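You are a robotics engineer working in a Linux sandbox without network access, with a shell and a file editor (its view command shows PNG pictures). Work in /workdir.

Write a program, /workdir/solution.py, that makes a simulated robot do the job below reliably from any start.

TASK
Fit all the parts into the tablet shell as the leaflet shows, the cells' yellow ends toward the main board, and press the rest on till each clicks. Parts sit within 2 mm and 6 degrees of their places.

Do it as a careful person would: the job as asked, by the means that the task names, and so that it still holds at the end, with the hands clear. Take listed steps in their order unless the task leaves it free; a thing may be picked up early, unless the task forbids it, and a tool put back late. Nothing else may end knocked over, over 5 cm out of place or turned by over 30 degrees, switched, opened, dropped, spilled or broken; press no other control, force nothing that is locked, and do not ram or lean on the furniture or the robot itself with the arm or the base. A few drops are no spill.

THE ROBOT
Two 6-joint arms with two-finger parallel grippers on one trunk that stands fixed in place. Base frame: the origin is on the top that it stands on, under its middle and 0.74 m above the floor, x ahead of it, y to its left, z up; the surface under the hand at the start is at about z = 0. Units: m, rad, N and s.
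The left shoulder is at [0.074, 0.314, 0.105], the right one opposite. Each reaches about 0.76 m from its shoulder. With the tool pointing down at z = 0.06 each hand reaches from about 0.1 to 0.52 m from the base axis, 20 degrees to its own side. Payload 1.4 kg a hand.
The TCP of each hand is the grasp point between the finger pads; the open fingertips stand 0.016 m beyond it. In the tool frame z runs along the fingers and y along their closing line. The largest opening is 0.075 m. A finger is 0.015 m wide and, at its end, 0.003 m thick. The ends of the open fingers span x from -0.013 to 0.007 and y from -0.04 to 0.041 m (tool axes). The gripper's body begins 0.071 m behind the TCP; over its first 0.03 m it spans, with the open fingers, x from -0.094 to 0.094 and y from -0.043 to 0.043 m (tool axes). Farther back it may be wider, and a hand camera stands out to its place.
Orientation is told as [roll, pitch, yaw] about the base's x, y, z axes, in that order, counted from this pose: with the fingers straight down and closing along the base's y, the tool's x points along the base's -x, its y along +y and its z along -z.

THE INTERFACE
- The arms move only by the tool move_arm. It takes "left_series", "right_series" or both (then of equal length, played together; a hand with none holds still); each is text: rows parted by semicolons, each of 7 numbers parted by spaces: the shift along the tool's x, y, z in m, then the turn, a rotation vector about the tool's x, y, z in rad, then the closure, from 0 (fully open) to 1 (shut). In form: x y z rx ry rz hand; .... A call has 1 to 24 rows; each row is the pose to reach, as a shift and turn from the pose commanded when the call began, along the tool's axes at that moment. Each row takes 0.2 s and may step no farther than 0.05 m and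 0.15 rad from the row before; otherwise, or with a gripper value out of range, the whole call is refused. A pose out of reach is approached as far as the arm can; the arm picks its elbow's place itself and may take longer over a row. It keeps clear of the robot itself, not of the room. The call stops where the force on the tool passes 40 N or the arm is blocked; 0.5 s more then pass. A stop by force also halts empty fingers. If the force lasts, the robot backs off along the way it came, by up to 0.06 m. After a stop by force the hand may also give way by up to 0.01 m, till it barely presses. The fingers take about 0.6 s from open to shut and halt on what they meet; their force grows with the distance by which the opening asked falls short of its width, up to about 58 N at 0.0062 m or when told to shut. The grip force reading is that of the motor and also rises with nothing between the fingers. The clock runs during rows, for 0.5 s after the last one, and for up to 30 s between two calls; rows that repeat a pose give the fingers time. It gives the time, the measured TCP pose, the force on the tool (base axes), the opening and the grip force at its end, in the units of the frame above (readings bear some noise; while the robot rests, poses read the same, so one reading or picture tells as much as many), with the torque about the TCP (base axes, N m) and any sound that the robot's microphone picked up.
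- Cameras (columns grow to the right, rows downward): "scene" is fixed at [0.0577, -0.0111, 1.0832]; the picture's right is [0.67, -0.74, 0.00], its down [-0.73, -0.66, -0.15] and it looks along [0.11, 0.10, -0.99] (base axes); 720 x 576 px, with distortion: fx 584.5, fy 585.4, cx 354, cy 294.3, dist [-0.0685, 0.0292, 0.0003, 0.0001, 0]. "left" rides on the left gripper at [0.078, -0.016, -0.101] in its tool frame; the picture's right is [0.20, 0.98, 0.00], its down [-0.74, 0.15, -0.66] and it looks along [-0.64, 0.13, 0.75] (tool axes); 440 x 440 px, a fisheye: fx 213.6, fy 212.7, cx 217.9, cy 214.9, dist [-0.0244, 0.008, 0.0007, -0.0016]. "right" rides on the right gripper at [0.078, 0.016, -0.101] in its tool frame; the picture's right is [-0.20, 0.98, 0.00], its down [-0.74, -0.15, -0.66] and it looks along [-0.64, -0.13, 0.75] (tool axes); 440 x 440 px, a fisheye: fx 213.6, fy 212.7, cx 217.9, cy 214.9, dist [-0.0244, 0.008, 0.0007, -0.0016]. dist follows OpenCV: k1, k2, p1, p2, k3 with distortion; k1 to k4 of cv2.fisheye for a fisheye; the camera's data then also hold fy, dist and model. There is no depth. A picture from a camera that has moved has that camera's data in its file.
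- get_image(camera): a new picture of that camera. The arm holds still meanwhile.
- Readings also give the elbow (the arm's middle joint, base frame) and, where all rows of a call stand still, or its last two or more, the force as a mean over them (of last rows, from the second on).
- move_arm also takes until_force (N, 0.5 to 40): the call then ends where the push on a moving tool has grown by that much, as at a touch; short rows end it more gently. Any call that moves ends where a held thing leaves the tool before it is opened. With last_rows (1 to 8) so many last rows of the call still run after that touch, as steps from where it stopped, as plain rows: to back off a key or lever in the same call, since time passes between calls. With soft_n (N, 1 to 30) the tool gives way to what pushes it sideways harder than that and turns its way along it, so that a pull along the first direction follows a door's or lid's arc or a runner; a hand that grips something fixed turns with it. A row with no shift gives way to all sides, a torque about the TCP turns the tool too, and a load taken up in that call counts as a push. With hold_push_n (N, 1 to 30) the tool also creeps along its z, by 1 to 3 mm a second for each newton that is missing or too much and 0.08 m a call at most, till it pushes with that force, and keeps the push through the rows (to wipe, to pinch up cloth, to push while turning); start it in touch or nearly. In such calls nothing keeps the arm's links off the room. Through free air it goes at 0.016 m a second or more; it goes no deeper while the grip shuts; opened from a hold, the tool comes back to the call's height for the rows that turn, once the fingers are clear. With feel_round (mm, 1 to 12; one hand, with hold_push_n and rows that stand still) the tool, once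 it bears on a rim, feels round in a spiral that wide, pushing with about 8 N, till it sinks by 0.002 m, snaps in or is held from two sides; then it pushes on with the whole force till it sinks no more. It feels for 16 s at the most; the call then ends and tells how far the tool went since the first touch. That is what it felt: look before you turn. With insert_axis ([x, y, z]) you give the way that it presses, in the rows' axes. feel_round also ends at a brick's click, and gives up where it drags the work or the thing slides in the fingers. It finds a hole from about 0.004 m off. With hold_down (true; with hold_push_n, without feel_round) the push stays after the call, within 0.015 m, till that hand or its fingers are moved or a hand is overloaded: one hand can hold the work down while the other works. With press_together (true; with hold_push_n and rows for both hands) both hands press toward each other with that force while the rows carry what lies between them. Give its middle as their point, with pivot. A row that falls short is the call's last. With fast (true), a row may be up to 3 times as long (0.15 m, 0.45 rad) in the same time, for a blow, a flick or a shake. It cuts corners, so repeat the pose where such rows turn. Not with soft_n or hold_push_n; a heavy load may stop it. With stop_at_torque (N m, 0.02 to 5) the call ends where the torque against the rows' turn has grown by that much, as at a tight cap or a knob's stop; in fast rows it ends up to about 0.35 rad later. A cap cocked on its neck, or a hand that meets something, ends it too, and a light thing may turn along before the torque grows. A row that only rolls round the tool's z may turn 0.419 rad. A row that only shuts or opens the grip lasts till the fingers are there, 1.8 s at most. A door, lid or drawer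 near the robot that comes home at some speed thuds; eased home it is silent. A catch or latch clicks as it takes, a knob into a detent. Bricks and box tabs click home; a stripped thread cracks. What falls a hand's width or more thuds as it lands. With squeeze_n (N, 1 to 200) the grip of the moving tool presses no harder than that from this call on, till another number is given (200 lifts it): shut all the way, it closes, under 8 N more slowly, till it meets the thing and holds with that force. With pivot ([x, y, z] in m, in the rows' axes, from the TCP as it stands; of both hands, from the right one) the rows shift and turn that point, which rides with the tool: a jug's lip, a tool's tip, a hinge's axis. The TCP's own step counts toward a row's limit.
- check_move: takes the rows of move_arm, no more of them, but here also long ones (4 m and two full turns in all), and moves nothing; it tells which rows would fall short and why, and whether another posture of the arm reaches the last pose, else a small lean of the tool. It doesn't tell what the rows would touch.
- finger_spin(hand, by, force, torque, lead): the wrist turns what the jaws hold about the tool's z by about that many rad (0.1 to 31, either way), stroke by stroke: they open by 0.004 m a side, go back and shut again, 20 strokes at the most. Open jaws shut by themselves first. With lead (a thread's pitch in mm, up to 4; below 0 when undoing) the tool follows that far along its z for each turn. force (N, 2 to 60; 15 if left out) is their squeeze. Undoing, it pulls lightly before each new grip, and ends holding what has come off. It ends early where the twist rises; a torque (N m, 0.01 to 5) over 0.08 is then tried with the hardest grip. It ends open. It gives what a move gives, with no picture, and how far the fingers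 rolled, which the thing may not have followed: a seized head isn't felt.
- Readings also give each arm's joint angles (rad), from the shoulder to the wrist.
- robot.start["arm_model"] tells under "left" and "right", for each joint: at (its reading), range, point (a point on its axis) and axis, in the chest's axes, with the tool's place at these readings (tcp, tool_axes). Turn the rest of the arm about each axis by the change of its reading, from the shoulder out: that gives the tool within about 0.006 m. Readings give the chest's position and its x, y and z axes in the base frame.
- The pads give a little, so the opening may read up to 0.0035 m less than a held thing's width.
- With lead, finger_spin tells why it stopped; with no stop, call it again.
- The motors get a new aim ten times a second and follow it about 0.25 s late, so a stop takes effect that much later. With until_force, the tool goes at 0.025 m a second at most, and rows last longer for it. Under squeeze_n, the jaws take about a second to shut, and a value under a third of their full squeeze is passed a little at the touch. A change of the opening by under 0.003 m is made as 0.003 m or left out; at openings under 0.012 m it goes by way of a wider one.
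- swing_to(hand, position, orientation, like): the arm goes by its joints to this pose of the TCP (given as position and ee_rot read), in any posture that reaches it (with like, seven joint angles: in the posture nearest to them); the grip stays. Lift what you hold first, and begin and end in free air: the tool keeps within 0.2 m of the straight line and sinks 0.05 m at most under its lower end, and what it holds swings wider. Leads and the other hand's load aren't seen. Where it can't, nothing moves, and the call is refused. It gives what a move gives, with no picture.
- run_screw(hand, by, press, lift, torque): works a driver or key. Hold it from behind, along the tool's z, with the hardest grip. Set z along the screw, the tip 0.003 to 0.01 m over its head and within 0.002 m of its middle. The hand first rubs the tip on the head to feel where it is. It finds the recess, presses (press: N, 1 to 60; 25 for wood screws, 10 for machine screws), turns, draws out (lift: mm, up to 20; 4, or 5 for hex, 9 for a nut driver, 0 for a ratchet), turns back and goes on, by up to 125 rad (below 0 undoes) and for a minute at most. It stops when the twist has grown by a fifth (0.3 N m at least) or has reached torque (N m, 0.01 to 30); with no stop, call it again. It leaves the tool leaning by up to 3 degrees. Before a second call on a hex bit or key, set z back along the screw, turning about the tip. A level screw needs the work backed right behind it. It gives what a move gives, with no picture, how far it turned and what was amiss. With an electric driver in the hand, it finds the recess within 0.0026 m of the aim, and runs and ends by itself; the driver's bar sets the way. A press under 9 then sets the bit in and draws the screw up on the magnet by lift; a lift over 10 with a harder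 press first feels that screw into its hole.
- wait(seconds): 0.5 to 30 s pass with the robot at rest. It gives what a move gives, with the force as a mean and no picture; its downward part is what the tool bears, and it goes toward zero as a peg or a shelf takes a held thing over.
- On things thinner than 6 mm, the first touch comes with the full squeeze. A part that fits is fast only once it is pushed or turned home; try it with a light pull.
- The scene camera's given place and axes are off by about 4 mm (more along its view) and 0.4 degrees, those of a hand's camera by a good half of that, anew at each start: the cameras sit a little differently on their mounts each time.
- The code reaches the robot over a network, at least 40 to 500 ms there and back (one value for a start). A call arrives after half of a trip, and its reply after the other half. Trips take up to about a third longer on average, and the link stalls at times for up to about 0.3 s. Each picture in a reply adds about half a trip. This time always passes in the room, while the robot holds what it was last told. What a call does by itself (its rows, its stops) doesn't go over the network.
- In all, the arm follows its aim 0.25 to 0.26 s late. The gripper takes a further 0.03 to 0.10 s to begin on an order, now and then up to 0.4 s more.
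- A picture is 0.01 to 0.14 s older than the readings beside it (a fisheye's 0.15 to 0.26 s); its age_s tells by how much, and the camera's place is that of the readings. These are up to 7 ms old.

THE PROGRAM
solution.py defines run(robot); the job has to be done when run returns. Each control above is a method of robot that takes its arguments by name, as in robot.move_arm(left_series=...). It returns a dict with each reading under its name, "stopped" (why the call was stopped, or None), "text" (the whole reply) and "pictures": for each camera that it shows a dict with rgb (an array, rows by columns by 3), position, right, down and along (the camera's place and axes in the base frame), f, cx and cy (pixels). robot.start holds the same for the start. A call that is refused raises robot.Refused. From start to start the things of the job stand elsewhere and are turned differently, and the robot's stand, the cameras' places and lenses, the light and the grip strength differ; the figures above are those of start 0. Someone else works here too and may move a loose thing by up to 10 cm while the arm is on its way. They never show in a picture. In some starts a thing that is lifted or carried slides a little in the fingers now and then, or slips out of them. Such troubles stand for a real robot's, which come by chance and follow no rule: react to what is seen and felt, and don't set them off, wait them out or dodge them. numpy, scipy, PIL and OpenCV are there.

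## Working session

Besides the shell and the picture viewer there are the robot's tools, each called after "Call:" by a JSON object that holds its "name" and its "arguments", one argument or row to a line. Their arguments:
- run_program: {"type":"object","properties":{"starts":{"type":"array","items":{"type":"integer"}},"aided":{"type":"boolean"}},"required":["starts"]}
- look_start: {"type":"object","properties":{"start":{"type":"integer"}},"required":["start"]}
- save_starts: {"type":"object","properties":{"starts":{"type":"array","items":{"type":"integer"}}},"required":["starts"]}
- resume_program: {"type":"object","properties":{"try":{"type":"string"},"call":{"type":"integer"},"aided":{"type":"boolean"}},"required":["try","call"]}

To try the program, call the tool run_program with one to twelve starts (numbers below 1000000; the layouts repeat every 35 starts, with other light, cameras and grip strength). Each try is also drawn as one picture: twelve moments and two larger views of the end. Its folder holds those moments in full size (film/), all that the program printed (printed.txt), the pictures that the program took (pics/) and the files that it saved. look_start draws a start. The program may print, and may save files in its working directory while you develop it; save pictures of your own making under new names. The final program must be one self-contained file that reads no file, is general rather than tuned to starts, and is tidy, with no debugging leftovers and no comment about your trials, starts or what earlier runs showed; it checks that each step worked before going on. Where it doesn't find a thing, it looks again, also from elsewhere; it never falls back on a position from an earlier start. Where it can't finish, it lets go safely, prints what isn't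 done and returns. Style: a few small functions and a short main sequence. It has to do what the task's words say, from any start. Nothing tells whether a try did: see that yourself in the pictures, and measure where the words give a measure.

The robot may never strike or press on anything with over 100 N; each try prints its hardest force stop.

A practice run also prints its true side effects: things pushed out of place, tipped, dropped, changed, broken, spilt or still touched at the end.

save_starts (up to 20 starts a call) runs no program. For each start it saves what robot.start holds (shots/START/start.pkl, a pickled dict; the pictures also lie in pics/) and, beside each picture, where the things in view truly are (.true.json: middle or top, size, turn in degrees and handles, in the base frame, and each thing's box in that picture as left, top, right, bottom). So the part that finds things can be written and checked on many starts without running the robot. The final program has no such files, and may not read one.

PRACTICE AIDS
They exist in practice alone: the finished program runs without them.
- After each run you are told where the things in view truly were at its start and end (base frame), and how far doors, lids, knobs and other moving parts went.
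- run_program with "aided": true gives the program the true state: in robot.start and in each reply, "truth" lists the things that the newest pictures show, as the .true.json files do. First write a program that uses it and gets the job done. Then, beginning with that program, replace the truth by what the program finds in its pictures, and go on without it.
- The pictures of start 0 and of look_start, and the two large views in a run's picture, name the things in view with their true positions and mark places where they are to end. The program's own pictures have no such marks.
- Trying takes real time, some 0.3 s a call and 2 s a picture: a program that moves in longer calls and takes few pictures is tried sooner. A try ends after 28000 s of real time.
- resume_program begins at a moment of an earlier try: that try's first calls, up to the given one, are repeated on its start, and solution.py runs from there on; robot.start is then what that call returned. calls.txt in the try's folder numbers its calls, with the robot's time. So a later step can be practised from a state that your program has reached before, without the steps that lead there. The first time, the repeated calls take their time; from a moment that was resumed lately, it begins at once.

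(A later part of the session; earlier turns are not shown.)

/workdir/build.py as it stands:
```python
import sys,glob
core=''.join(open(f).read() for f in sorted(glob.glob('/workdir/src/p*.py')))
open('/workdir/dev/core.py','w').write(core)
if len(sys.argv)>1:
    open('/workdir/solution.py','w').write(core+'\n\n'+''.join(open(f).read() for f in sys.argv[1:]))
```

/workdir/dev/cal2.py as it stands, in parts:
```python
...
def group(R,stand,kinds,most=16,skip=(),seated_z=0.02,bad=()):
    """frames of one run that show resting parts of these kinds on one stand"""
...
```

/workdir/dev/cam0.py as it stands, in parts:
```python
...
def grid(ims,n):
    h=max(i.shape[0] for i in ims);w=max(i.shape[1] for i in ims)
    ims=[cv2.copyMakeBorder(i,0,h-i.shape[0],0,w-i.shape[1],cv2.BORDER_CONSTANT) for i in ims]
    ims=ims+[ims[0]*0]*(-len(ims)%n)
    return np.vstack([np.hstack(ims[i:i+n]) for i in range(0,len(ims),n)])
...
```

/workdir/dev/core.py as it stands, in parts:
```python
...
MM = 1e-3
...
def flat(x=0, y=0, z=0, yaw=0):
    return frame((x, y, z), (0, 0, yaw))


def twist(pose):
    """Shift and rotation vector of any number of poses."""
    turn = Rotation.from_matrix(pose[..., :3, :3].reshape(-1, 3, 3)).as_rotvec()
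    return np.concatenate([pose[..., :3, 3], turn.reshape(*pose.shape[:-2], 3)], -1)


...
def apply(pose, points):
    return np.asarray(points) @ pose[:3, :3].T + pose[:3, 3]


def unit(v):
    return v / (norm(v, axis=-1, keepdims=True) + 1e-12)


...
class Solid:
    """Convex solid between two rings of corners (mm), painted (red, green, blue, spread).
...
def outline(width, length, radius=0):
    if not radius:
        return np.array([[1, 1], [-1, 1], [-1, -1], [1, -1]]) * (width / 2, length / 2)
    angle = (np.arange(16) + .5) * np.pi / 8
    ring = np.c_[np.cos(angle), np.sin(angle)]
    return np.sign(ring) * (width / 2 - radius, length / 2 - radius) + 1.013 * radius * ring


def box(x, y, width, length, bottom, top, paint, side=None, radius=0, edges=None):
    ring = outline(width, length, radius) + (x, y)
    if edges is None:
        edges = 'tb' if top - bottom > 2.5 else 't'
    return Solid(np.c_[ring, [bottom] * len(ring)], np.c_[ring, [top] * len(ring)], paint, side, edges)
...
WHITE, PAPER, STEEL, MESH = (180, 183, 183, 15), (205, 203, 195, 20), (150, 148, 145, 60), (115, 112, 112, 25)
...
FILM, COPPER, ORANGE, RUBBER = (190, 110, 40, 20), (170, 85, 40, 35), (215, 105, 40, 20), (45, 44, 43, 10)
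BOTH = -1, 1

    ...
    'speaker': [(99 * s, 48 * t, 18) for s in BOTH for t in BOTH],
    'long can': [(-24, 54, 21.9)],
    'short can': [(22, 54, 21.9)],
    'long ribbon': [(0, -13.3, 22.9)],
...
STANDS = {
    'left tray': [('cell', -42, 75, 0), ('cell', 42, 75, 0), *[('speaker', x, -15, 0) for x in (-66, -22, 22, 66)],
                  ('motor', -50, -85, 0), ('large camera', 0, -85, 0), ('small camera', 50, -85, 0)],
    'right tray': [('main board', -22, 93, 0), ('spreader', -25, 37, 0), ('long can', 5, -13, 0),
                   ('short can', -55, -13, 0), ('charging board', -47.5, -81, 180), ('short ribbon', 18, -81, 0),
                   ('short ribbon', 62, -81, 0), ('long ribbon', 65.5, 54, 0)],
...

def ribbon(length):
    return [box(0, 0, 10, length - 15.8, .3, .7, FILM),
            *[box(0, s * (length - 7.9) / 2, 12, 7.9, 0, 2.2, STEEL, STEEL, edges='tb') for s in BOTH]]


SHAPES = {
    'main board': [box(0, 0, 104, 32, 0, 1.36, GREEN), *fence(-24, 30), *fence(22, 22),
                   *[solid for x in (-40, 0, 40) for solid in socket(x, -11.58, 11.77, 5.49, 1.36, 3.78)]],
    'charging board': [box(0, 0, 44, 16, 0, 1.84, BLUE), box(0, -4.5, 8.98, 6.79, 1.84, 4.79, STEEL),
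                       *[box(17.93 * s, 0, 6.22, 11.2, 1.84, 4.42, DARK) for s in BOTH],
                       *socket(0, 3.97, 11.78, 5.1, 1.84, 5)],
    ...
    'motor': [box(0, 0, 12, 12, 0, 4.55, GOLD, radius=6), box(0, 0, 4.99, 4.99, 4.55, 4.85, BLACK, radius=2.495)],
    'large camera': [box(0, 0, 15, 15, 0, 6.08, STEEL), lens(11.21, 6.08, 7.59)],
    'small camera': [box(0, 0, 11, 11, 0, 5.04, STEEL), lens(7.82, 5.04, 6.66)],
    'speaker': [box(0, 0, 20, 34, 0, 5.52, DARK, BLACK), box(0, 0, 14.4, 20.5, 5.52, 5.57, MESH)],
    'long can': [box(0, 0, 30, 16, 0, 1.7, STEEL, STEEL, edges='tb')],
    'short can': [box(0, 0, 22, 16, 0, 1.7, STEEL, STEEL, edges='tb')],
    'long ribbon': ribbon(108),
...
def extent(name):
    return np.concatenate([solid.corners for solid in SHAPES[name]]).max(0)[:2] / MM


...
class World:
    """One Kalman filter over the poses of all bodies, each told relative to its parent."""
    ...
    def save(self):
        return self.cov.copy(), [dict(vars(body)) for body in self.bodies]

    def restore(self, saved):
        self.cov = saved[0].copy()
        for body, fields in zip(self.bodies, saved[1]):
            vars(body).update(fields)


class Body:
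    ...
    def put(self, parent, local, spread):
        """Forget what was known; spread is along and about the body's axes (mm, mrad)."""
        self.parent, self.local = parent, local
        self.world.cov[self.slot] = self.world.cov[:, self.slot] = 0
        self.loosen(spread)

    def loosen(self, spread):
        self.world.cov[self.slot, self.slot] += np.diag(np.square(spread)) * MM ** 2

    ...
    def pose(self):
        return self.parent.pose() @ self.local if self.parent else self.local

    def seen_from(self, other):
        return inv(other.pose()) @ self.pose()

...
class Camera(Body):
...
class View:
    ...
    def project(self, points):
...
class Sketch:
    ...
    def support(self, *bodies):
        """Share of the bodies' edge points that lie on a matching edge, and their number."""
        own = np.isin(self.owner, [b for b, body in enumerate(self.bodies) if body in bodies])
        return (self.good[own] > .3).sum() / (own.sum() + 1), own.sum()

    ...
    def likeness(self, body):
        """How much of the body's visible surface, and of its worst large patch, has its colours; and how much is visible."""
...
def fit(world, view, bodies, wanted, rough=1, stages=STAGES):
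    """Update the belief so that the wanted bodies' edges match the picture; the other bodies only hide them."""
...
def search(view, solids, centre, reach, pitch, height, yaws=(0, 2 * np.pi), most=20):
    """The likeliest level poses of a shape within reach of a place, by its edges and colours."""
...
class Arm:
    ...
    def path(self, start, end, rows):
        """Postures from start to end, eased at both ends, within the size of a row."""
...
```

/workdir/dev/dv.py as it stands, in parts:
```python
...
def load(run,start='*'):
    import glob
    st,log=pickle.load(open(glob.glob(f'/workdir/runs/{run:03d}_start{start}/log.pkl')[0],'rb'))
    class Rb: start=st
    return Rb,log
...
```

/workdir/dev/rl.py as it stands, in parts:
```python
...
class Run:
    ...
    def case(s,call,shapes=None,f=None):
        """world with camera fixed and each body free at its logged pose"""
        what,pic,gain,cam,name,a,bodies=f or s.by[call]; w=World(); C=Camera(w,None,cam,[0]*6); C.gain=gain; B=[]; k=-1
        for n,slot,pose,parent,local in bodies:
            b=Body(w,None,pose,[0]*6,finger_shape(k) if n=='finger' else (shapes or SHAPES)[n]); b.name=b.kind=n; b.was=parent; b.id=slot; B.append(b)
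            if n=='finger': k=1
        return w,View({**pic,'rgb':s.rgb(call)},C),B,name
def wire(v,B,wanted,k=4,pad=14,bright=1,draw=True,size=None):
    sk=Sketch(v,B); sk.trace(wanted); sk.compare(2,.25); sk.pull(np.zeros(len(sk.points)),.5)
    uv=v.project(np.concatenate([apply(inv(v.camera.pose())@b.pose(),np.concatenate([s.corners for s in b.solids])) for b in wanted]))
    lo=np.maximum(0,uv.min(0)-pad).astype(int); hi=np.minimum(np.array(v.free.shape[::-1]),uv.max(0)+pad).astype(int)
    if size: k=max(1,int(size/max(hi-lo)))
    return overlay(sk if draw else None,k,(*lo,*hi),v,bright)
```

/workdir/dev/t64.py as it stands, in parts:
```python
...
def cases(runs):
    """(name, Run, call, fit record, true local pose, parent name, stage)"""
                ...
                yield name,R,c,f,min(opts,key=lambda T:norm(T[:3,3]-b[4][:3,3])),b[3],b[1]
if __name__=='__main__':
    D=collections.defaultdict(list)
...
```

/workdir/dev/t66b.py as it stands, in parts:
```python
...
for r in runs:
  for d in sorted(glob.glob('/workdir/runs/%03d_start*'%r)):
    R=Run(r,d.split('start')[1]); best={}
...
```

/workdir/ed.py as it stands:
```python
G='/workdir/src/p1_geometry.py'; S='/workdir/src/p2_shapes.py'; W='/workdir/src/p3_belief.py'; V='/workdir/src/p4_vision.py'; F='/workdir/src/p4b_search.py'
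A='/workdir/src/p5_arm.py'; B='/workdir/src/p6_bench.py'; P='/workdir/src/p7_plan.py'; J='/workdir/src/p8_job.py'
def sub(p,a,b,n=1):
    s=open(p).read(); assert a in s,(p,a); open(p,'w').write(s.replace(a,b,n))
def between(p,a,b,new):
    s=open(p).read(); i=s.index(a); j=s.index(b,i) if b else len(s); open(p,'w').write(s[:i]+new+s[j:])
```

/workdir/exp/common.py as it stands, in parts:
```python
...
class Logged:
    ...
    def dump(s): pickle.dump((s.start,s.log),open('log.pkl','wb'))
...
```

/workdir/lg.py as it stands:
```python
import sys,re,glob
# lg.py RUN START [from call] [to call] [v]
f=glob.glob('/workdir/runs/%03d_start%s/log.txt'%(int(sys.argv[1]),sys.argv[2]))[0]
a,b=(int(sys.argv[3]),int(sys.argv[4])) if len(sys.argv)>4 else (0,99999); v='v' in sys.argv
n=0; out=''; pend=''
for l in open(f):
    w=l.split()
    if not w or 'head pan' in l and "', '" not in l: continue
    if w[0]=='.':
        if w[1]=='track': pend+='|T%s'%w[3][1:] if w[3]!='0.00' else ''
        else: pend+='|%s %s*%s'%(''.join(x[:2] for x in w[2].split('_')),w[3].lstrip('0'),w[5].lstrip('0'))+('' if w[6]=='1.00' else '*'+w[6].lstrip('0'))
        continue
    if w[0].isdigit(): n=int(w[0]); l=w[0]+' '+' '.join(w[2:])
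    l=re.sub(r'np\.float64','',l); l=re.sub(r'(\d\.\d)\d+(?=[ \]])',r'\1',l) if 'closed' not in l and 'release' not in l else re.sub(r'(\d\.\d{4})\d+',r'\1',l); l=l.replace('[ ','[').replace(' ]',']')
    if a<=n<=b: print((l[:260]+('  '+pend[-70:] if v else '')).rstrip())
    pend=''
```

View /workdir/v/a.png

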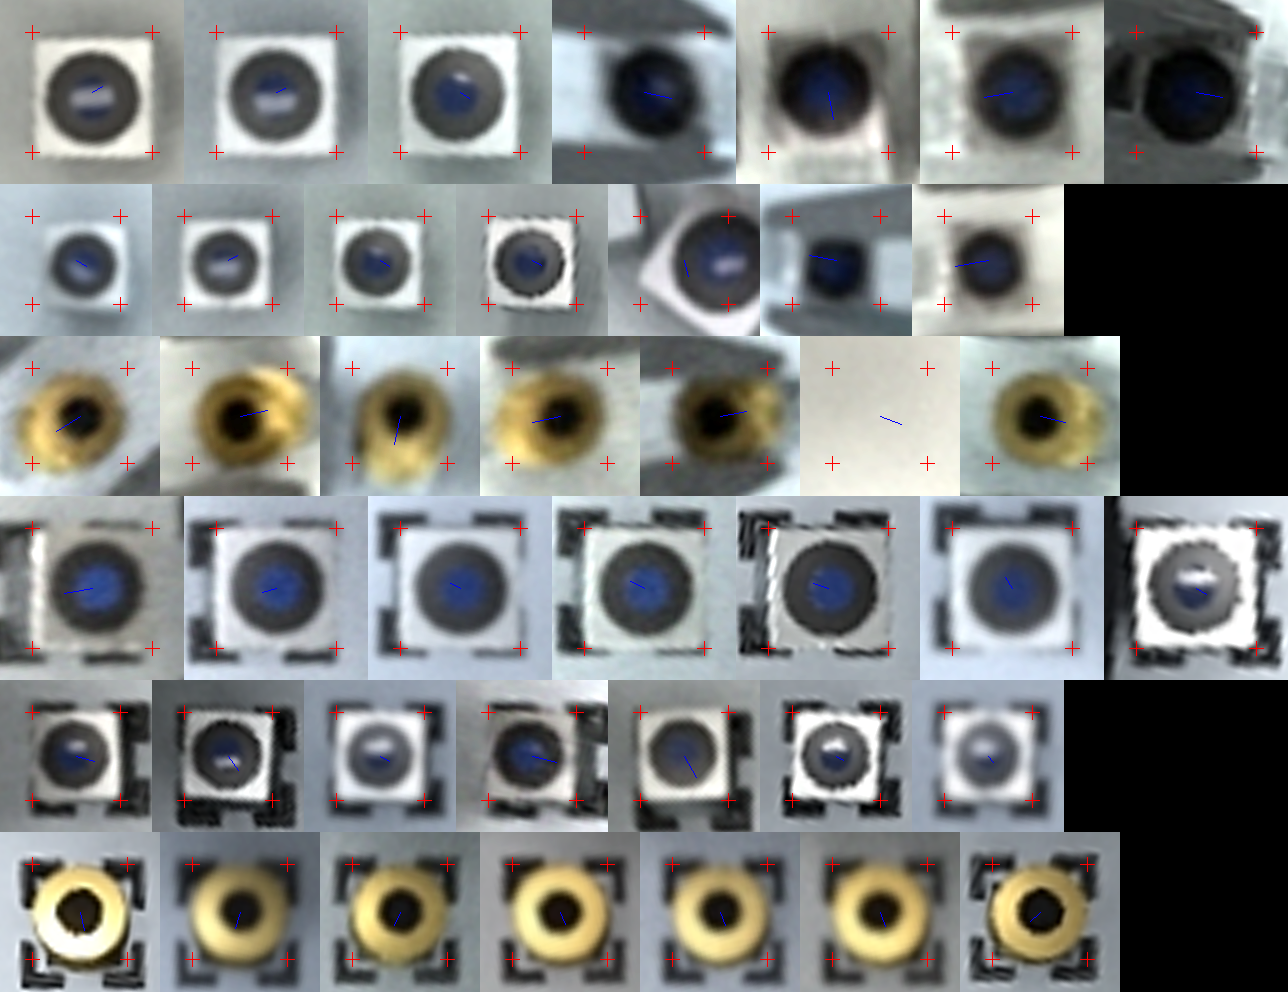

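```bash
cd /workdir/dev && cat > t67.py <<'E'
from rl import *
import sys,collections,os
def holes(v,T,a,Z=2):
    K=8; X,Y=np.meshgrid(np.arange(-a-2,a+2,1/K),np.arange(-10,10,1/K))
    im=cv2.remap(v.ycc[...,0],v.project(apply(inv(v.camera.pose())@T,np.dstack([X,Y,X*0+Z])*MM)),None,cv2.INTER_CUBIC)
    d=(cv2.GaussianBlur(im,(0,0),.45*K)-cv2.medianBlur(np.clip(im,0,255).astype(np.uint8),3*K+1))
    P=np.array([[d[int((10+4*t-2.5)*K):int((10+4*t+2.5)*K),int((a+2+a/2*s-2.5)*K):int((a+2+a/2*s+2.5)*K)] for s in BOTH] for t in BOTH]).reshape(4,5*K,5*K)
    S=np.sort(np.maximum(P,-25),0)[1:].sum(0); i,j=np.unravel_index(S.argmin(),S.shape)
    return np.array([j,i])/K-2.5,-S.min()
if not os.path.exists('/tmp/can_cases.pkl'):
  out=[]
  for r in (24,25):
    for d in sorted(glob.glob('/workdir/runs/%03d_start*'%r)):
      R=Run(r,d.split('start')[1]); last={}
      for f in R.fits:
        if f[0]=='match' and 'can' in f[4] and f[1]['model']=='fisheye': last.setdefault((f[1]['call'],f[4]),f)
      n=collections.Counter()
      for (c,name),f in last.items():
        w,v,B,_=R.case(c,f=f); P=[b for b in B if b.name==name][0]
        if P.was is None or norm(P.pose()[:3,3]-v.camera.pose()[:3,3])>.17 or n[name,P.was]>=6: continue
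        e,q=holes(v,P.pose(),extent(name)[0])
        if q>14: n[name,P.was]+=1; out.append((r,d.split('start')[1],c,f,P.pose()@flat(*e*MM),name,P.was,e))
  pickle.dump(out,open('/tmp/can_cases.pkl','wb'))
out=pickle.load(open('/tmp/can_cases.pkl','rb')); Rs={}
def H(w,size,paint): return [box(s*w/4,4*t,size,size,2,2.02,paint) for s in BOTH for t in BOTH]
def fr(w,b,z,side,edges): return Solid(np.c_[outline(w,16),[z]*4],np.c_[outline(w-2*b,16-2*b),[2]*4],STEEL,side,edges)
M={'old':lambda w:[box(0,0,w,16,0,1.7,STEEL,STEEL,edges='tb')],
 'plate':lambda w:[box(0,0,w-.4,15.6,1.8,2,STEEL,STEEL)],
 'plate+h1.1':lambda w:[box(0,0,w-.4,15.6,1.8,2,STEEL,STEEL),*H(w,1.1,(100,100,100,50))],
 'plate+h1.3':lambda w:[box(0,0,w-.4,15.6,1.8,2,STEEL,STEEL),*H(w,1.3,(110,110,110,50))],
 'frus':lambda w:[fr(w,.6,1.4,(190,190,190,60),'t')],
 'frus+h':lambda w:[fr(w,.6,1.4,(190,190,190,60),'t'),*H(w,1.3,(110,110,110,50))],
 'frus2+h':lambda w:[fr(w,.5,1.0,(190,190,190,60),'t'),*H(w,1.3,(110,110,110,50))],
 'frus3+h':lambda w:[fr(w,.7,0,STEEL,'t'),*H(w,1.3,(110,110,110,50))],
}
if __name__=='__main__':
 rng=np.random.default_rng(0)
 for m in sys.argv[1:] or M:
  D=collections.defaultdict(list)
  for r,s,c,f,T,name,was,e in out:
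    R=Rs.setdefault((r,s),None) or Run(r,s); Rs[r,s]=R
    w,v,B,_=R.case(c,{**SHAPES,'long can':M[m](30),'short can':M[m](22)},f=f); P=[b for b in B if b.name==name][0]
    P.put(None,T@flat(*rng.normal(0,.0004,2)),[1,1,0,0,0,20]); sk=fit(w,v,B,[P],0)
    e=(P.pose()[:3,3]-T[:3,3])*1e3; fw=unit((T[:3,3]-v.camera.pose()[:3,3])*[1,1,0])
    D[was].append([e@fw,e@np.cross([0,0,1],fw),sk.support(P)[0],sk.likeness(P)[0]])
  print(m)
  for k in sorted(D): print('  ',k.ljust(11),len(D[k]),np.mean(D[k],0),np.std(D[k],0),np.abs(D[k]).max(0)[:2])
E
time python3 t67.py
```

```text
old
   right tray  34 [-0.19 -0.2   0.66  1.  ] [1.43 0.65 0.18 0.  ] [4.73 2.7 ]
   shell       54 [0.97 0.05 0.63 1.  ] [0.67 0.37 0.14 0.  ] [3.92 1.17]
   tool        50 [ 0.84 -0.03  0.67  1.  ] [0.94 0.34 0.17 0.01] [4.88 1.51]
plate
   right tray  34 [-0.1  -0.13  0.66  1.  ] [0.56 0.56 0.24 0.  ] [1.47 2.55]
   shell       54 [ 0.31 -0.03  0.55  1.  ] [0.76 0.34 0.16 0.  ] [2.58 0.73]
   tool        50 [ 0.29 -0.01  0.51  0.99] [1.19 0.28 0.17 0.03] [3.03 0.75]
plate+h1.1
   right tray  34 [-0.1  -0.13  0.57  1.  ] [0.4  0.58 0.23 0.  ] [1.06 2.68]
   shell       54 [ 0.1  -0.08  0.49  1.  ] [0.59 0.35 0.16 0.  ] [1.82 1.1 ]
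   tool        50 [0.14 0.02 0.42 1.  ] [0.72 0.56 0.19 0.  ] [2.73 2.42]
plate+h1.3
   right tray  34 [-0.04 -0.16  0.59  1.  ] [0.39 0.61 0.25 0.  ] [0.98 2.71]
   shell       54 [ 0.11 -0.04  0.52  1.  ] [0.61 0.29 0.15 0.  ] [1.87 0.72]
   tool        50 [0.02 0.01 0.44 1.  ] [0.69 0.42 0.19 0.  ] [1.71 2.31]
frus
   right tray  34 [-0.03 -0.21  0.39  1.  ] [0.39 0.58 0.18 0.  ] [0.85 3.11]
   shell       54 [0.35 0.06 0.46 1.  ] [0.65 0.39 0.16 0.  ] [2.44 0.99]
   tool        50 [ 0.13 -0.14  0.43  1.  ] [0.77 0.31 0.15 0.01] [2.35 1.12]
frus+h
   right tray  34 [-0.   -0.17  0.4   1.  ] [0.31 0.58 0.19 0.  ] [0.85 3.09]
   shell       54 [0.11 0.05 0.47 1.  ] [0.51 0.24 0.18 0.  ] [1.95 0.57]
   tool        50 [0.07 0.02 0.42 1.  ] [0.46 0.49 0.13 0.  ] [1.67 2.59]
frus2+h
   right tray  34 [-0.02 -0.19  0.48  1.  ] [0.22 0.55 0.2  0.  ] [0.64 2.89]
   shell       54 [0.27 0.04 0.49 1.  ] [0.49 0.25 0.16 0.  ] [2.08 0.91]
   tool        50 [0.17 0.06 0.48 1.  ] [0.43 0.52 0.16 0.  ] [1.71 2.63]
frus3+h
   right tray  34 [ 0.52 -0.19  0.49  1.  ] [0.48 0.54 0.17 0.  ] [1.5  3.06]
   shell       54 [ 0.71 -0.02  0.47  1.  ] [0.64 0.34 0.15 0.  ] [2.34 0.98]
   tool        50 [0.66 0.03 0.43 1.  ] [0.54 0.43 0.12 0.  ] [1.81 1.76]
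real	1m45.124s
user	1m38.058s
sys	0m2.774s
```

```bash
cd /workdir/dev && cat > t68.py <<'E'
from t67 import *
m=sys.argv[1]; res=[]; rng=np.random.default_rng(0)
for r,s,c,f,T,name,was,e in out:
    if was!=sys.argv[2]: continue
    R=Rs.setdefault((r,s),None) or Run(r,s); Rs[r,s]=R
    w,v,B,_=R.case(c,{**SHAPES,'long can':M[m](30),'short can':M[m](22)},f=f); P=[b for b in B if b.name==name][0]
    P.put(None,T@flat(*rng.normal(0,.0004,2)),[1,1,0,0,0,20]); sk=fit(w,v,B,[P],0)
    e=(P.pose()[:3,3]-T[:3,3])*1e3
    im=cv2.resize(wire(v,B,[P],pad=6,size=300),(300,300)); res.append((norm(e),s,c,im))
res.sort(key=lambda x:-x[0]); res=res[:6]+res[6::len(res)//6][:6]
print([(round(a,1),b,c) for a,b,c,_ in res]); save('a',grid([x[3] for x in res],4))
E
rm ../v/a.png; python3 t68.py frus2+h tool
```

```text
[(np.float64(2.7), '193', 1312), (np.float64(2.0), '193', 1310), (np.float64(1.8), '193', 1308), (np.float64(1.6), '181', 1068), (np.float64(1.2), '181', 1066), (np.float64(1.0), '140', 472), (np.float64(0.7), '140', 474), (np.float64(0.4), '174', 538), (np.float64(0.2), '140', 514), (np.float64(0.1), '174', 544), (np.float64(0.1), '187', 1126), (np.float64(0.0), '181', 1010)]
```

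View /workdir/v/a.png

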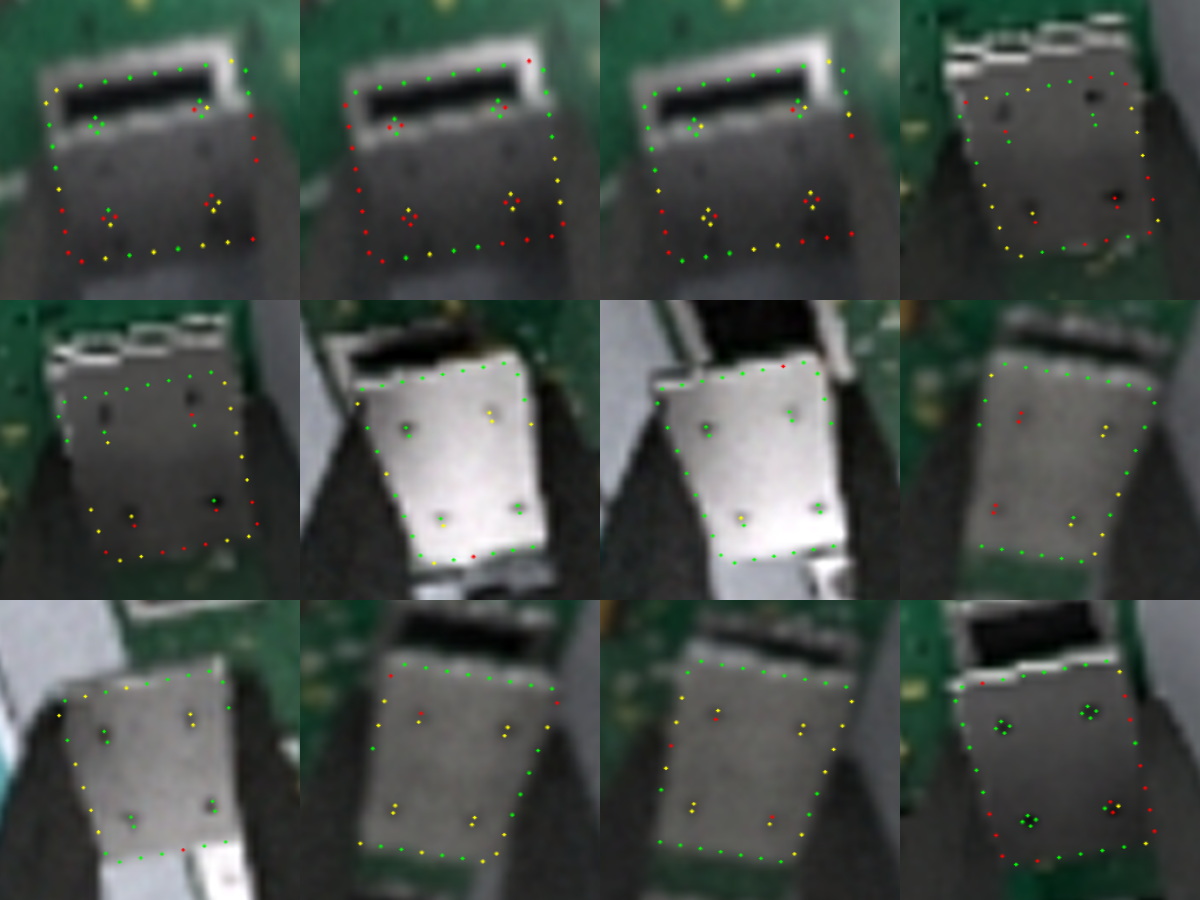

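```bash
cd /workdir && python3 - <<'E'
import glob,re,numpy as np
np.set_printoptions(precision=1,suppress=True,linewidth=200)
vec=lambda l:np.array(re.search(r'\[(.*?)\]',l).group(1).split(),float)
n=0
for d in sorted(glob.glob('runs/02[345]_start*')):
    cl=None
    for l in open(d+'/log.txt'):
        w=l.split()
        if len(w)<3 or not w[0].isdigit(): continue
        if w[2]=='PART': name=' '.join(w[3:-1]); cl=None; ph='pick'
        if w[2]=='clasp': cl=vec(l); ph='lift'; c0=int(w[0])
        if w[2]=='in' and cl is not None:
            n+=1; ph='hand'; e=vec(l)-cl
            if abs(e[:3]).max()>1 or abs(e[3:]).max()>50: print(d[5:],w[0],name,'inhand-clasp',e,w[-1])
        if w[2]=='shifted' and ph=='hand': print(d[5:],w[0],name,'   shifted',vec(l))
        if w[2]=='drop': ph='drop'
        if w[2]=='!' and 'left' in l and 'left hand' not in l: print(d[5:],w[0],name,'LEFT',ph,l[18:110].strip())
print(n)
E
```

```text
024_start174 730 short ribbon LEFT drop e_arm ['right hand out of reach, approached as far as the arm can: row 2 (row 2: the arm wou
024_start174 731 short ribbon LEFT drop ng_to ['the left forearm leant on something, up to 10 N']
024_start174 732 short ribbon LEFT drop e_arm ['the left forearm leant on something, up to 9 N']
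024_start174 733 short ribbon LEFT drop ng_to ['the left forearm leant on something, up to 9 N']
024_start174 735 short ribbon LEFT drop e_arm ['the left forearm leant on something, up to 10 N']
025_start181 56 main board LEFT lift e_arm ['head pan, tilt: [-0.86, 1.011]', 'stopped in row 16 (right hand): the held thing lef
025_start181 266 cell LEFT lift e_arm ['head pan, tilt: [-0.86, 1.011]', 'stopped in row 9 (right hand): the held thing left
025_start181 1094 short can LEFT lift e_arm ['head pan, tilt: [-0.86, 1.011]', 'stopped in row 3 (right hand): the held thing left
025_start181 1131 short can    shifted [ -3.3  -1.1  -0.2 -52.   72.1   2.8]
025_start181 1180 short can inhand-clasp [ -0.3  -3.3   0.3 -18.1  -6.  -40.8] 0.75
025_start181 1239 short can    shifted [  -0.2    1.1   -0.9  -27.2 -148.5    2.6]
025_start181 1243 short can    shifted [ -0.1  -0.4  -1.   66.5 -63.5  19.9]
025_start181 1333 short can inhand-clasp [  1.4  -1.4   0.4  -9.1 -76.5   5.8] 0.54
025_start181 1379 short can inhand-clasp [ -1.4   0.8   4.7 -48.7 187.6   9.8] 0.35
025_start181 1387 short can    shifted [  4.4   0.4  -1.9 -57.   37.8 -23.5]
025_start181 1413 short can inhand-clasp [   2.1    1.4    1.  -254.2  338.9   46.1] 0.82
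025_start181 1428 short can LEFT hand e_arm ['head pan, tilt: [-0.86, 1.011]', 'stopped in row 2 (right hand): the held thing left
025_start184 35 main board LEFT lift e_arm ['stopped in row 3 (right hand): the held thing left the tool; the commanded pose is n
025_start184 36 main board LEFT lift ng_to ['stopped (right hand): the held thing left the tool; the commanded pose is now the me
025_start184 161 cell LEFT lift e_arm ['stopped in row 4 (right hand): the held thing left the tool; the commanded pose is n
025_start184 216 cell LEFT lift e_arm ['stopped in row 3 (right hand): the held thing left the tool; the commanded pose is n
025_start184 241 cell LEFT lift e_arm ['stopped in row 3 (right hand): the held thing left the tool; the commanded pose is n
025_start184 272 cell LEFT lift e_arm ['stopped in row 4 (right hand): the held thing left the tool; the commanded pose is n
025_start184 294 cell LEFT lift e_arm ['stopped in row 4 (right hand): the held thing left the tool; the commanded pose is n
025_start184 315 cell LEFT lift e_arm ['stopped in row 2 (right hand): the held thing left the tool; the commanded pose is n
025_start184 335 cell LEFT lift e_arm ['stopped in row 3 (right hand): the held thing left the tool; the commanded pose is n
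025_start184 355 cell LEFT lift e_arm ['stopped in row 4 (right hand): the held thing left the tool; the commanded pose is n
025_start187 1360 long can    shifted [  -0.7   -0.5   -0.4   25.1 -119.9   -3.6]
025_start187 1360 long can    shifted [  -0.8   -0.5   -0.1   30.7 -115.8   -2.8]
025_start187 1381 long can    shifted [  1.1   0.3   4.   29.  225.3  14.1]
025_start187 1381 long can    shifted [  1.2   0.6   3.6  39.7 220.2  20.7]
025_start187 1381 long can inhand-clasp [ -2.   -0.7   7.8  81.3 131.7  25.2] 0.60
025_start190 176 motor inhand-clasp [ -3.   -0.6  -3.2   1.2 -35.2  -3.8] 0.54
025_start190 630 short can    shifted [-0.5 -0.6  0.9 15.8 -3.3  0.4]
025_start193 1306 short can    shifted [ -1.6  -2.3   1.2 293.9  34.    1.7]
025_start193 1319 short can inhand-clasp [ -2.1  -6.9   6.9 451.6 154.9  16.9] 0.26
025_start193 1329 short can    shifted [ -5.4  -0.7   4.7  -2.4 -87.4  -6. ]
025_start193 1342 short can inhand-clasp [ -6.6 -11.6  14.3 452.6  84.2 -17.4] 0.29
025_start193 1344 short can    shifted [ 1.5 -0.1  0.1 28.6 -9.1 28.8]
025_start193 1372 short can    shifted [ -2.4  -2.4  -8.1  36.3  29.1 -17.4]
025_start193 1376 short can    shifted [-2.4 -3.4 -6.3 66.3 13.9  4.4]
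025_start193 1378 short can    shifted [ -2.8  -5.9  -3.3 -36.1  51.4   4.4]
025_start193 1456 short can LEFT lift e_arm ['stopped in row 3 (right hand): the held thing left the tool; the commanded pose is n
99
```

```bash
cd /workdir && cp -r src /tmp/src_ctx7 && python3 - <<'E'
from ed import *
sub(S,"""def ribbon(length):
    return [box(0, 0, 10, length - 15.8, .3, .7, FILM),
            *[box(0, s * (length - 7.9) / 2, 12, 7.9, 0, 2.2, STEEL, STEEL, edges='tb') for s in BOTH]]
""","""def plate(y, width, length, top):
    \"\"\"Polished steel with a bright rim; its sides mirror the ground and don't show.\"\"\"
    low, high = outline(width, length) + (0, y), outline(width - 1, length - 1) + (0, y)
    return Solid(np.c_[low, [top - .8] * 4], np.c_[high, [top] * 4], STEEL, RIM, 't')


def can(width):
    return [plate(0, width, 16, 2), *[box(s * width / 4, 4 * t, 1.3, 1.3, 2, 2.02, VENT) for s in BOTH for t in BOTH]]


def ribbon(length):
    return [box(0, 0, 10, length - 13, .3, .7, FILM), *[plate(s * (length - 8) / 2, 12, 8, 2) for s in BOTH]]
""")
sub(S,"BOTH = -1, 1","RIM, VENT = (190, 190, 190, 60), (110, 110, 110, 50)\nBOTH = -1, 1")
sub(S,"[box(0, 0, 30, 16, 0, 1.7, STEEL, STEEL, edges='tb')]","can(30)")
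sub(S,"[box(0, 0, 22, 16, 0, 1.7, STEEL, STEEL, edges='tb')]","can(22)")
sub(S,"box(0, 0, 15, 15, 0, 6.08, STEEL)","box(0, 0, 15, 15, 0, 6.08, STEEL, STEEL, edges='t')")
sub(S,"box(0, 0, 11, 11, 0, 5.04, STEEL)","box(0, 0, 11, 11, 0, 5.04, STEEL, STEEL, edges='t')")
E
python3 build.py; cd dev; cat > t69.py <<'E'
from rl import *
import sys,collections
D=collections.defaultdict(lambda:collections.defaultdict(list))
for r in (23,24,25):
  for d in sorted(glob.glob('/workdir/runs/%03d_start*'%r)):
    R=Run(r,d.split('start')[1]); n=collections.Counter(); seen=set()
    for c,f in R.by.items():
      if f[1]['model']!='fisheye' or c>460: continue
      for tn in STANDS:
        t=[b for b in f[6] if b[0]==tn]
        if not t: continue
        e=apply(inv(t[0][2]),f[3][:3,3]); key=(tn,*np.round(e/.04))
        p=apply(inv(f[3]),t[0][2][:3,3])
        if key in seen or norm(e[:2])>.17 or e[2]>.27 or n[tn]>=7: continue
        seen.add(key); n[tn]+=1
        w,v,B,_=R.case(c); T=[b for b in B if b.name==tn][0]; T.loosen([1,1,1,5,5,5]); L=[]
        for b in B:
            if b.was==tn:
                opts=[(i,flat(x*MM,y*MM,.012,np.radians(a))) for i,(k,x,y,a) in enumerate(STANDS[tn]) if k==b.name]
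                i,N=min(opts,key=lambda o:norm(o[1][:3,3]-b.seen_from(T)[:3,3]))
                if norm(N[:3,3]-b.seen_from(T)[:3,3])<.0025: b.put(T,N,[1,1,0,0,0,15]); L.append((i,N,b))
        sk=fit(w,v,B,[T]+[b for _,_,b in L],0)
        if sk is None or sk.support(T)[0]<.5 or sk.support(T)[1]<100: continue
        for i,N,b in L:
            s,k=sk.support(b)
            if s>.45 and k>15: D[tn,i,b.name][d].append([*(b.local[:2,3]-N[:2,3])*1e3,twist(inv(N)@b.local)[5]*1e3,s])
for k in sorted(D):
    m=np.array([np.mean(x,0) for x in D[k].values()]); wi=np.concatenate([np.array(x)-np.mean(x,0) for x in D[k].values()])
    print(k[0][0],k[1],k[2].ljust(15),len(m),len(wi),'mean',np.median(m,0),'between',m.std(0)[:3],'within',wi.std(0)[:3])
E
time python3 t69.py
```

```text
l 2 speaker         11 29 mean [-0.4   0.02  0.22  0.94] between [0.29 0.59 2.36] within [0.25 0.6  1.21]
l 3 speaker         11 31 mean [-0.16  0.04 -0.04  0.95] between [0.4  0.44 1.51] within [0.42 0.53 1.65]
l 4 speaker         11 31 mean [-0.04  0.05  0.08  0.96] between [0.22 0.3  1.31] within [0.29 0.29 1.  ]
l 5 speaker         11 28 mean [ 0.23  0.1  -0.19  0.96] between [0.2  0.16 1.01] within [0.25 0.16 1.07]
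l 6 motor           10 15 mean [-0.07 -0.32  0.    0.96] between [0.38 0.13 0.  ] within [0.12 0.09 0.  ]
l 7 large camera    11 15 mean [-0.13 -0.34  0.58  0.93] between [0.22 0.07 1.11] within [0.12 0.06 0.99]
l 8 small camera    5 14 mean [-0.02 -0.43 -0.16  0.82] between [0.12 0.08 0.52] within [0.19 0.13 1.28]
r 1 spreader        10 21 mean [ 0.28  1.27 -0.67  0.96] between [0.27 0.33 1.71] within [0.18 0.22 1.01]
r 2 long can        6 8 mean [ 0.14  1.19 -0.52  0.57] between [0.26 0.38 0.87] within [0.12 0.05 0.39]
r 3 short can       7 8 mean [ 0.34  1.13 -1.28  0.72] between [0.17 0.37 0.97] within [0.   0.12 0.17]
r 4 charging board  9 15 mean [-0.23  0.57  1.56  0.89] between [0.18 0.2  3.77] within [0.1  0.09 1.34]
r 5 short ribbon    10 18 mean [ 0.2   0.26 -0.16  0.6 ] between [0.24 0.27 1.09] within [0.06 0.19 0.88]
r 6 short ribbon    10 17 mean [ 0.21  0.38 -0.1   0.68] between [0.49 0.3  1.12] within [0.68 0.15 1.75]
r 7 long ribbon     10 20 mean [0.79 0.88 1.07 0.74] between [0.29 0.33 1.76] within [0.13 0.18 1.09]
real	0m14.845s
user	0m20.505s
sys	0m0.494s
```

```bash
cd /workdir/dev; cat > t70.py <<'E'
from rl import *
import sys,collections
for tn in STANDS:
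  w=World(); C=Camera(w,None,np.eye(4),[0]*6); P=[]; PED=[]; E=[]
  for k,x,y,a in STANDS[tn]:
      b=Body(w,None,flat(x*MM,y*MM,.012,np.radians(a)),[.6,.6,0,0,0,0],SHAPES[k]); b.name=k; b.nom=b.local; P.append(b)
      PED.append(Body(w,b,np.eye(4),[0]*6,[box(0,0,*(2*extent(k).round(1)-6),5.21-12,0,WHITE)]))
  for x,y,a,b in((75,0,20,223),(-75,0,20,223),(0,108,157,20),(0,-108,157,20)):
      s=box(x,y,a,b,0,5.21,WHITE,edges='t'); m=s.edges.mean(1); s.edges=s.edges[[np.argmax(m[:,:2]@(x,y))]]
      E.append(Body(w,None,np.eye(4),[1.*(x!=0),1.*(y!=0),.5,0,0,0],[s]))
  M=Body(w,None,np.eye(4),[0]*6,[box(0,0,160,226,0,5.2,WHITE,edges='')])
  O=[Body(w,None,np.eye(4),[0]*6) for _ in range(8)]; cases=[]
  for r in (23,24,25):
   for d in sorted(glob.glob('/workdir/runs/%03d_start*'%r)):
    R=Run(r,d.split('start')[1]); n=0; seen=set()
    for c,f in R.by.items():
        t=[b for b in f[6] if b[0]==tn]
        if f[1]['model']!='fisheye' or c>600 or not t: continue
        e=apply(inv(t[0][2]),f[3][:3,3]); key=(tn,*np.round(e/.05))
        if key in seen or norm(e[:2])>.17 or e[2]>.27 or n>=9: continue
        seen.add(key); n+=1; cases.append((R,c))
  np.random.default_rng(0).shuffle(cases)
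  for it in range(2):
    if it:
        for b in P: b.put(None,b.local,[.3,.3,0,0,0,0])
        for b,(x,y) in zip(E,((1,0),(1,0),(0,1),(0,1))): b.put(None,b.local,[x*.5,y*.5,.3,0,0,0])
    for R,c in cases:
        _,v,B,_=R.case(c); T=[b for b in B if b.name==tn][0]; here=[]; k=0
        for b in B:
            if b is T or b.name=='shell': continue
            own=[p for p in P if p.name==b.name and b.was==tn and norm(p.nom[:3,3]-b.seen_from(T)[:3,3])<.0025]
            if own: here+=own
            elif k<8 and (b.name=='finger' or norm(b.seen_from(T)[:2,3])<.16): O[k].solids=b.solids; O[k].local=b.seen_from(T); k+=1
        C.put(None,v.camera.seen_from(T),[1.5,1.5,1.5,8,8,8]); C.gain=v.camera.gain; v.camera=C
        s=w.save(); sk=fit(w,v,here+PED+E+[M]+O[:k],here+PED+E,0)
        if sk is None or sk.support(*here,*E)[0]<.55: w.restore(s)
    print(tn,len(cases))
  for b in P: print('  ',b.name.ljust(15),b.nom[:2,3]*1e3,(b.local[:2,3]-b.nom[:2,3])*1e3)
  print('   edges +x -x +y -y',[b.local[:3,3]*1e3 for b in E])
E
time python3 t70.py
```

```text
left tray 81
left tray 81
   cell            [-42.  75.] [-0.28  0.45]
   cell            [42. 75.] [0.17 0.48]
   speaker         [-66. -15.] [-0.56  0.18]
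   speaker         [-22. -15.] [-0.17  0.28]
   speaker         [ 22. -15.] [0.15 0.28]
   speaker         [ 66. -15.] [0.51 0.21]
   motor           [-50. -85.] [ 0.24 -0.54]
   large camera    [  0. -85.] [ 0.12 -0.44]
   small camera    [ 50. -85.] [ 0.28 -0.47]
   edges +x -x +y -y [array([ 0.57,  0.  , -0.21]), array([-0.6 ,  0.  , -0.66]), array([0.  , 0.07, 0.6 ]), array([ 0.  ,  0.  , -0.15])]
right tray 42
right tray 42
   main board      [-22.  93.] [-0.02 -1.4 ]
   spreader        [-25.  37.] [0.15 0.51]
   long can        [  5. -13.] [0.19 0.46]
   short can       [-55. -13.] [0.13 0.35]
   charging board  [-47.5 -81. ] [-0.47  0.35]
   short ribbon    [ 18. -81.] [0.11 0.05]
   short ribbon    [ 62. -81.] [0.17 0.25]
   long ribbon     [65.5 54. ] [0.82 0.72]
   edges +x -x +y -y [array([ 0.24,  0.  , -0.31]), array([-0.13,  0.  , -0.14]), array([ 0.  , -5.49, -0.53]), array([ 0.  , -0.09,  0.3 ])]
real	0m25.329s
user	0m42.937s
sys	0m0.596s
```

```bash
cd /workdir/dev; cat > t71.py <<'E'
from rl import *
import sys
tn=sys.argv[1]; ims=[]
for r,s in ((25,187),(24,174),(25,184),(24,160)):
    R=Run(r,s); best=None
    for c,f in R.by.items():
        t=[b for b in f[6] if b[0]==tn]
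        if f[1]['model']!='fisheye' or c>600 or not t: continue
        p=apply(inv(f[3])@t[0][2],[0,.1,0]); e=apply(inv(t[0][2]),f[3][:3,3])
        if p[2]>0 and -.8<p[1]/p[2]<-.1 and abs(p[0]/p[2])<.8 and (best is None or norm(p)<best[0]): best=norm(p),c
    if not best: continue
    w,v,B,_=R.case(best[1]); T=[b for b in B if b.name==tn][0]; print(best,apply(inv(T.pose()),v.camera.pose()[:3,3])*1e3)
    K=3; X,Y=np.meshgrid(np.arange(-100,100,1/K),-np.arange(-135,-15,1/K))
    im=cv2.remap(v.picture['rgb'],v.project(apply(inv(v.camera.pose())@T.pose(),np.dstack([X,Y,X*0+5.2])*MM)),None,cv2.INTER_CUBIC)
    im=np.clip((im-80.)*1.8,0,255).astype(np.uint8)
    for sol in T.solids:
        p=apply(inv(v.camera.pose())@T.pose(),sol.corners[len(sol.corners)//2:]); e=apply(inv(T.pose()),v.camera.pose()[:3,3]); c=sol.corners[len(sol.corners)//2:]
        c=e+(c-e)*((.0052-e[2])/(c[:,2]-e[2]))[:,None]
        for x,y,_ in c*1e3: cv2.circle(im,(int((x+100)*K),int((135-y)*K)),2,(255,0,0),-1)
    ims.append(im)
save('a',grid(ims,2))
E
rm ../v/a.png; python3 t71.py "right tray"
```

```text
(np.float64(0.3137176755056345), 22) [ 11.07 -94.5  245.9 ]
(np.float64(0.21589891761148758), 521) [-110.29  -29.75  132.72]
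(np.float64(0.3155959389354393), 21) [-75.86 -70.95 254.2 ]
(np.float64(0.3135863076048271), 14) [-155.43  -18.58  245.19]
```

View /workdir/v/a.png

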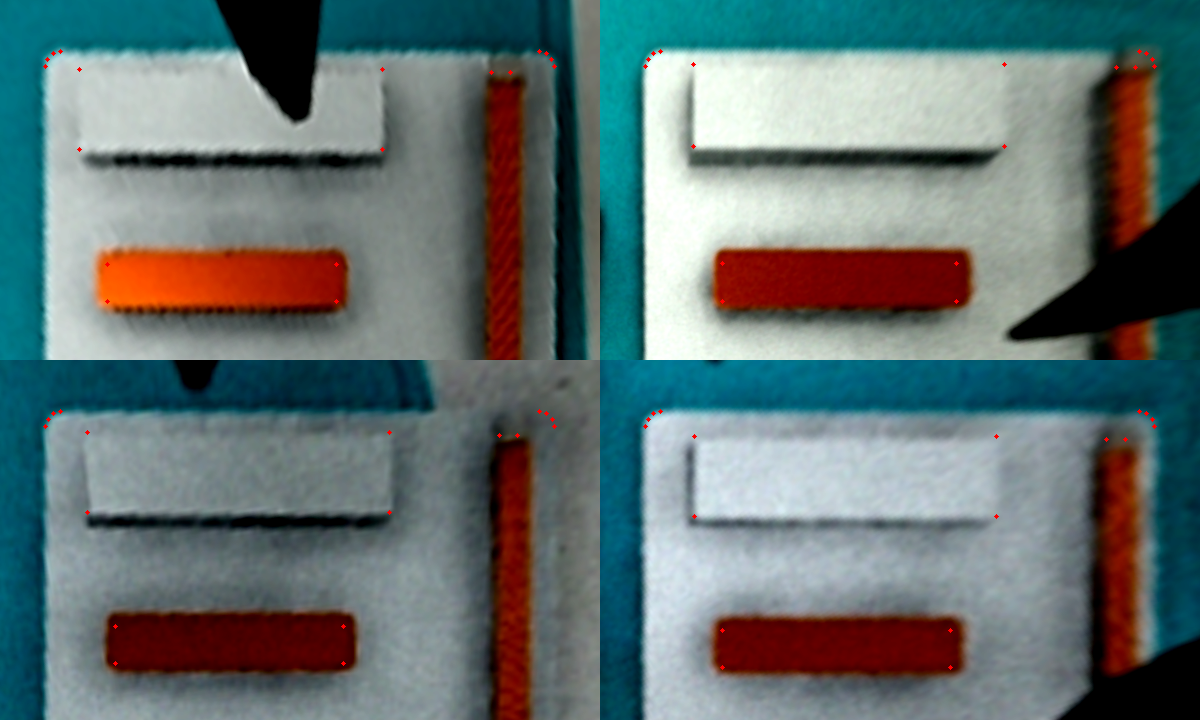

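```bash
cd /workdir && python3 - <<'E'
from ed import *
between(S,"    'right tray': [('main board'","}\nSTREWN","""    'right tray': [('main board', -22, 92, 0), ('spreader', -25, 38, 0), ('long can', 5, -12, 0),
                   ('short can', -55, -12, 0), ('charging board', -48, -80, 180), ('short ribbon', 18, -80, 0),
                   ('short ribbon', 62, -80, 0), ('long ribbon', 66, 55, 0)],
""")
E
python3 build.py; cd dev; sed -i 's/sk=fit(w,v,B,\[T\]+\[b for _,_,b in L\],0)/sk=fit(w,v,B,[T]+[b for _,_,b in L],0)/' t69.py; python3 t69.py | grep '^r'; python3 t70.py | tail -9
```

```text
r 1 spreader        10 20 mean [0.27 0.02 0.19 0.96] between [0.23 0.15 1.37] within [0.07 0.1  0.77]
r 2 long can        6 9 mean [ 0.18  0.13 -0.15  0.53] between [0.16 0.25 0.6 ] within [0.13 0.05 0.26]
r 3 short can       7 7 mean [ 0.22 -0.05 -0.98  0.72] between [0.11 0.24 1.15] within [0. 0. 0.]
r 4 charging board  9 15 mean [ 0.2  -0.44  1.29  0.89] between [0.17 0.12 3.72] within [0.09 0.06 1.31]
r 5 short ribbon    10 19 mean [ 0.22 -0.57 -0.04  0.59] between [0.24 0.21 1.02] within [0.08 0.15 0.88]
r 6 short ribbon    10 15 mean [ 0.27 -0.4  -0.23  0.65] between [0.47 0.23 1.2 ] within [0.73 0.07 1.88]
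r 7 long ribbon     10 19 mean [0.27 0.23 1.34 0.73] between [0.26 0.25 1.72] within [0.07 0.11 1.14]
   main board      [-22.  92.] [-0.09 -0.27]
   spreader        [-25.  38.] [ 0.13 -0.09]
   long can        [  5. -12.] [ 0.18 -0.58]
   short can       [-55. -12.] [ 0.12 -0.35]
   charging board  [-48. -80.] [ 0.02 -0.37]
   short ribbon    [ 18. -80.] [ 0.14 -0.66]
   short ribbon    [ 62. -80.] [ 0.19 -0.49]
   long ribbon     [66. 55.] [0.42 0.08]
   edges +x -x +y -y [array([ 0.28,  0.  , -0.3 ]), array([-0.13,  0.  , -0.18]), array([ 0.  , -0.97,  0.49]), array([0.  , 0.18, 0.33])]
```

```bash
cd /workdir && sed -i "s/-48, -80, 180/-48, -80.5, 180/; s/18, -80, 0/18, -80.5, 0/; s/62, -80, 0/62, -80.5, 0/" src/p2_shapes.py && cat dev/t26.py && cat exp/skew.py && python3 lg.py 25 194 124 150 v | cut -c1-170 | head -70
```

```text
from layouts import *
import core,sys
core.note=print; core.record=lambda *a:0
def bench(n):
    class R: start=pickle.load(open(f'/workdir/shots/{n}/start.pkl','rb'))
    B=Bench(R); L=layout(n)
    if n==2: L['shell']=flat(.312,-.11,0,-np.pi/2)
    for th in [B.shell]+B.trays:
        T=L.get(NEW.get(th.name,th.name))
        if T is None: T=flat(.25,L['shell'][1,3]+(.29 if th.name=='left tray' else -.29),0,-np.pi/2)
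        B.lay(th,T,None)
    loose=list(L['loose'])
    for p in B.parts:
        if not p.parent:
            c=[l for l in loose if l[0]==NEW.get(p.name,p.name)]
            if c:
                loose=[l for l in loose if l is not c[0]]; T=c[0][1].copy(); T[2,3]=max(0,T[2,3]); p.put(None,T,[0]*6); p.found=True
    return B
if __name__=='__main__':
  for n in eval(sys.argv[1]):
    B=bench(n); out=[]; t=time.process_time()
    for name in core.SEATS:
        for part in [p for p in B.parts if p.name==name and p.found]:
            s=''.join(x[:2] for x in name.split())+':'
            for it in range(3):
                cost,arm,grip,width,sh,mark,target=cheapest(B,part)
                if cost==np.inf: s+='INF'; break
                lean=np.arccos(-grip[2,2])
                s+='%s%.0f%s'%(arm.side[0].upper(),cost,'h%d'%mark[0]*(name=='main board')+'s'*int(sh))+('/%.1f'%lean if lean>.01 else '')
                part.put(B.shell,target,[0]*6)
                if target[2,3]: part.seat=target; break
                s+='>'
            out.append(s)
    print(n,'%.0fs'%(time.process_time()-t),' '.join(out),flush=True)

_plan=plan
def plan(bench,part):
    way=_plan(bench,part)
    if int(os.getcwd().split('start')[-1])%2 and way.target[2,3] and not getattr(part,'skewed',0):
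        part.tries=getattr(part,'tries',0)+1
        a=RANDOM.uniform(0,7) if part.tries==1 else part.angle; part.angle=a
        return way._replace(target=flat(.0027*np.cos(a),.0027*np.sin(a))@way.target)
    return way
_release=release
def release(bench,part,way):
    part.skewed=way.target[2,3]>0
    return _release(bench,part,way)
124 DONE cell [-0.0 0.0 0.0 0.2 -0.4 2.1]  |T.98|ce .91*.92*.90
124 PART cell 0
124 plan 4.5 right lean 0.0 (1, 2, np.False_) False [60. -139.9 0.]
127 late [0. -0.0 0.0 -0.0 -0. -0.]
130 shifted [2.9 -4.9 2.6 -24.6 -20.8 46.9]  |T.20|T.44|ce .69*.40|ce .93*.94
130 plan 4.6 right lean 0.0 (1, 2, np.False_) False [60. -139.9 0.]
133 late [-0.0 -0.0 -0. -0.0 -0. -0.]
139 found left tray score 0.6 [252.6 208.7 -0.2] -83.86434828412625  *.87|letr .66*.93|letr .23*.90|letr .50*.95|letr .21*.87|letr .50*1.00
139 moved left tray
139 miss [2.9 1.3 6.5 -2.0 21.3 -2.7] 0.75  |ce .80*.94
141 miss [-2.2 -1.1 -5.4 2.7 -8.6 -1.3] 0.84  |ce .90*.94
143 miss [0.3 0.0 2.9 -3.8 3.9 -0.0] 0.76  |ce .82*.93
145 miss [-0.0 -0.4 -0.1 -5.5 1.2 -2.3] 0.74  |ce .78*.95
146 closed 0.0546 [-0.43 -0.06 0.16 1.27 -5.52 2.31] plan z 0.3 [-1.4 -0.9 -0.8]
147 clasp [-0.1 -0.1 0.2 1.0 2.0 -4.6]  |ce .72*.95*.97
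148 late [0. -0.0 0.0 -0.0 0. 0.]
```

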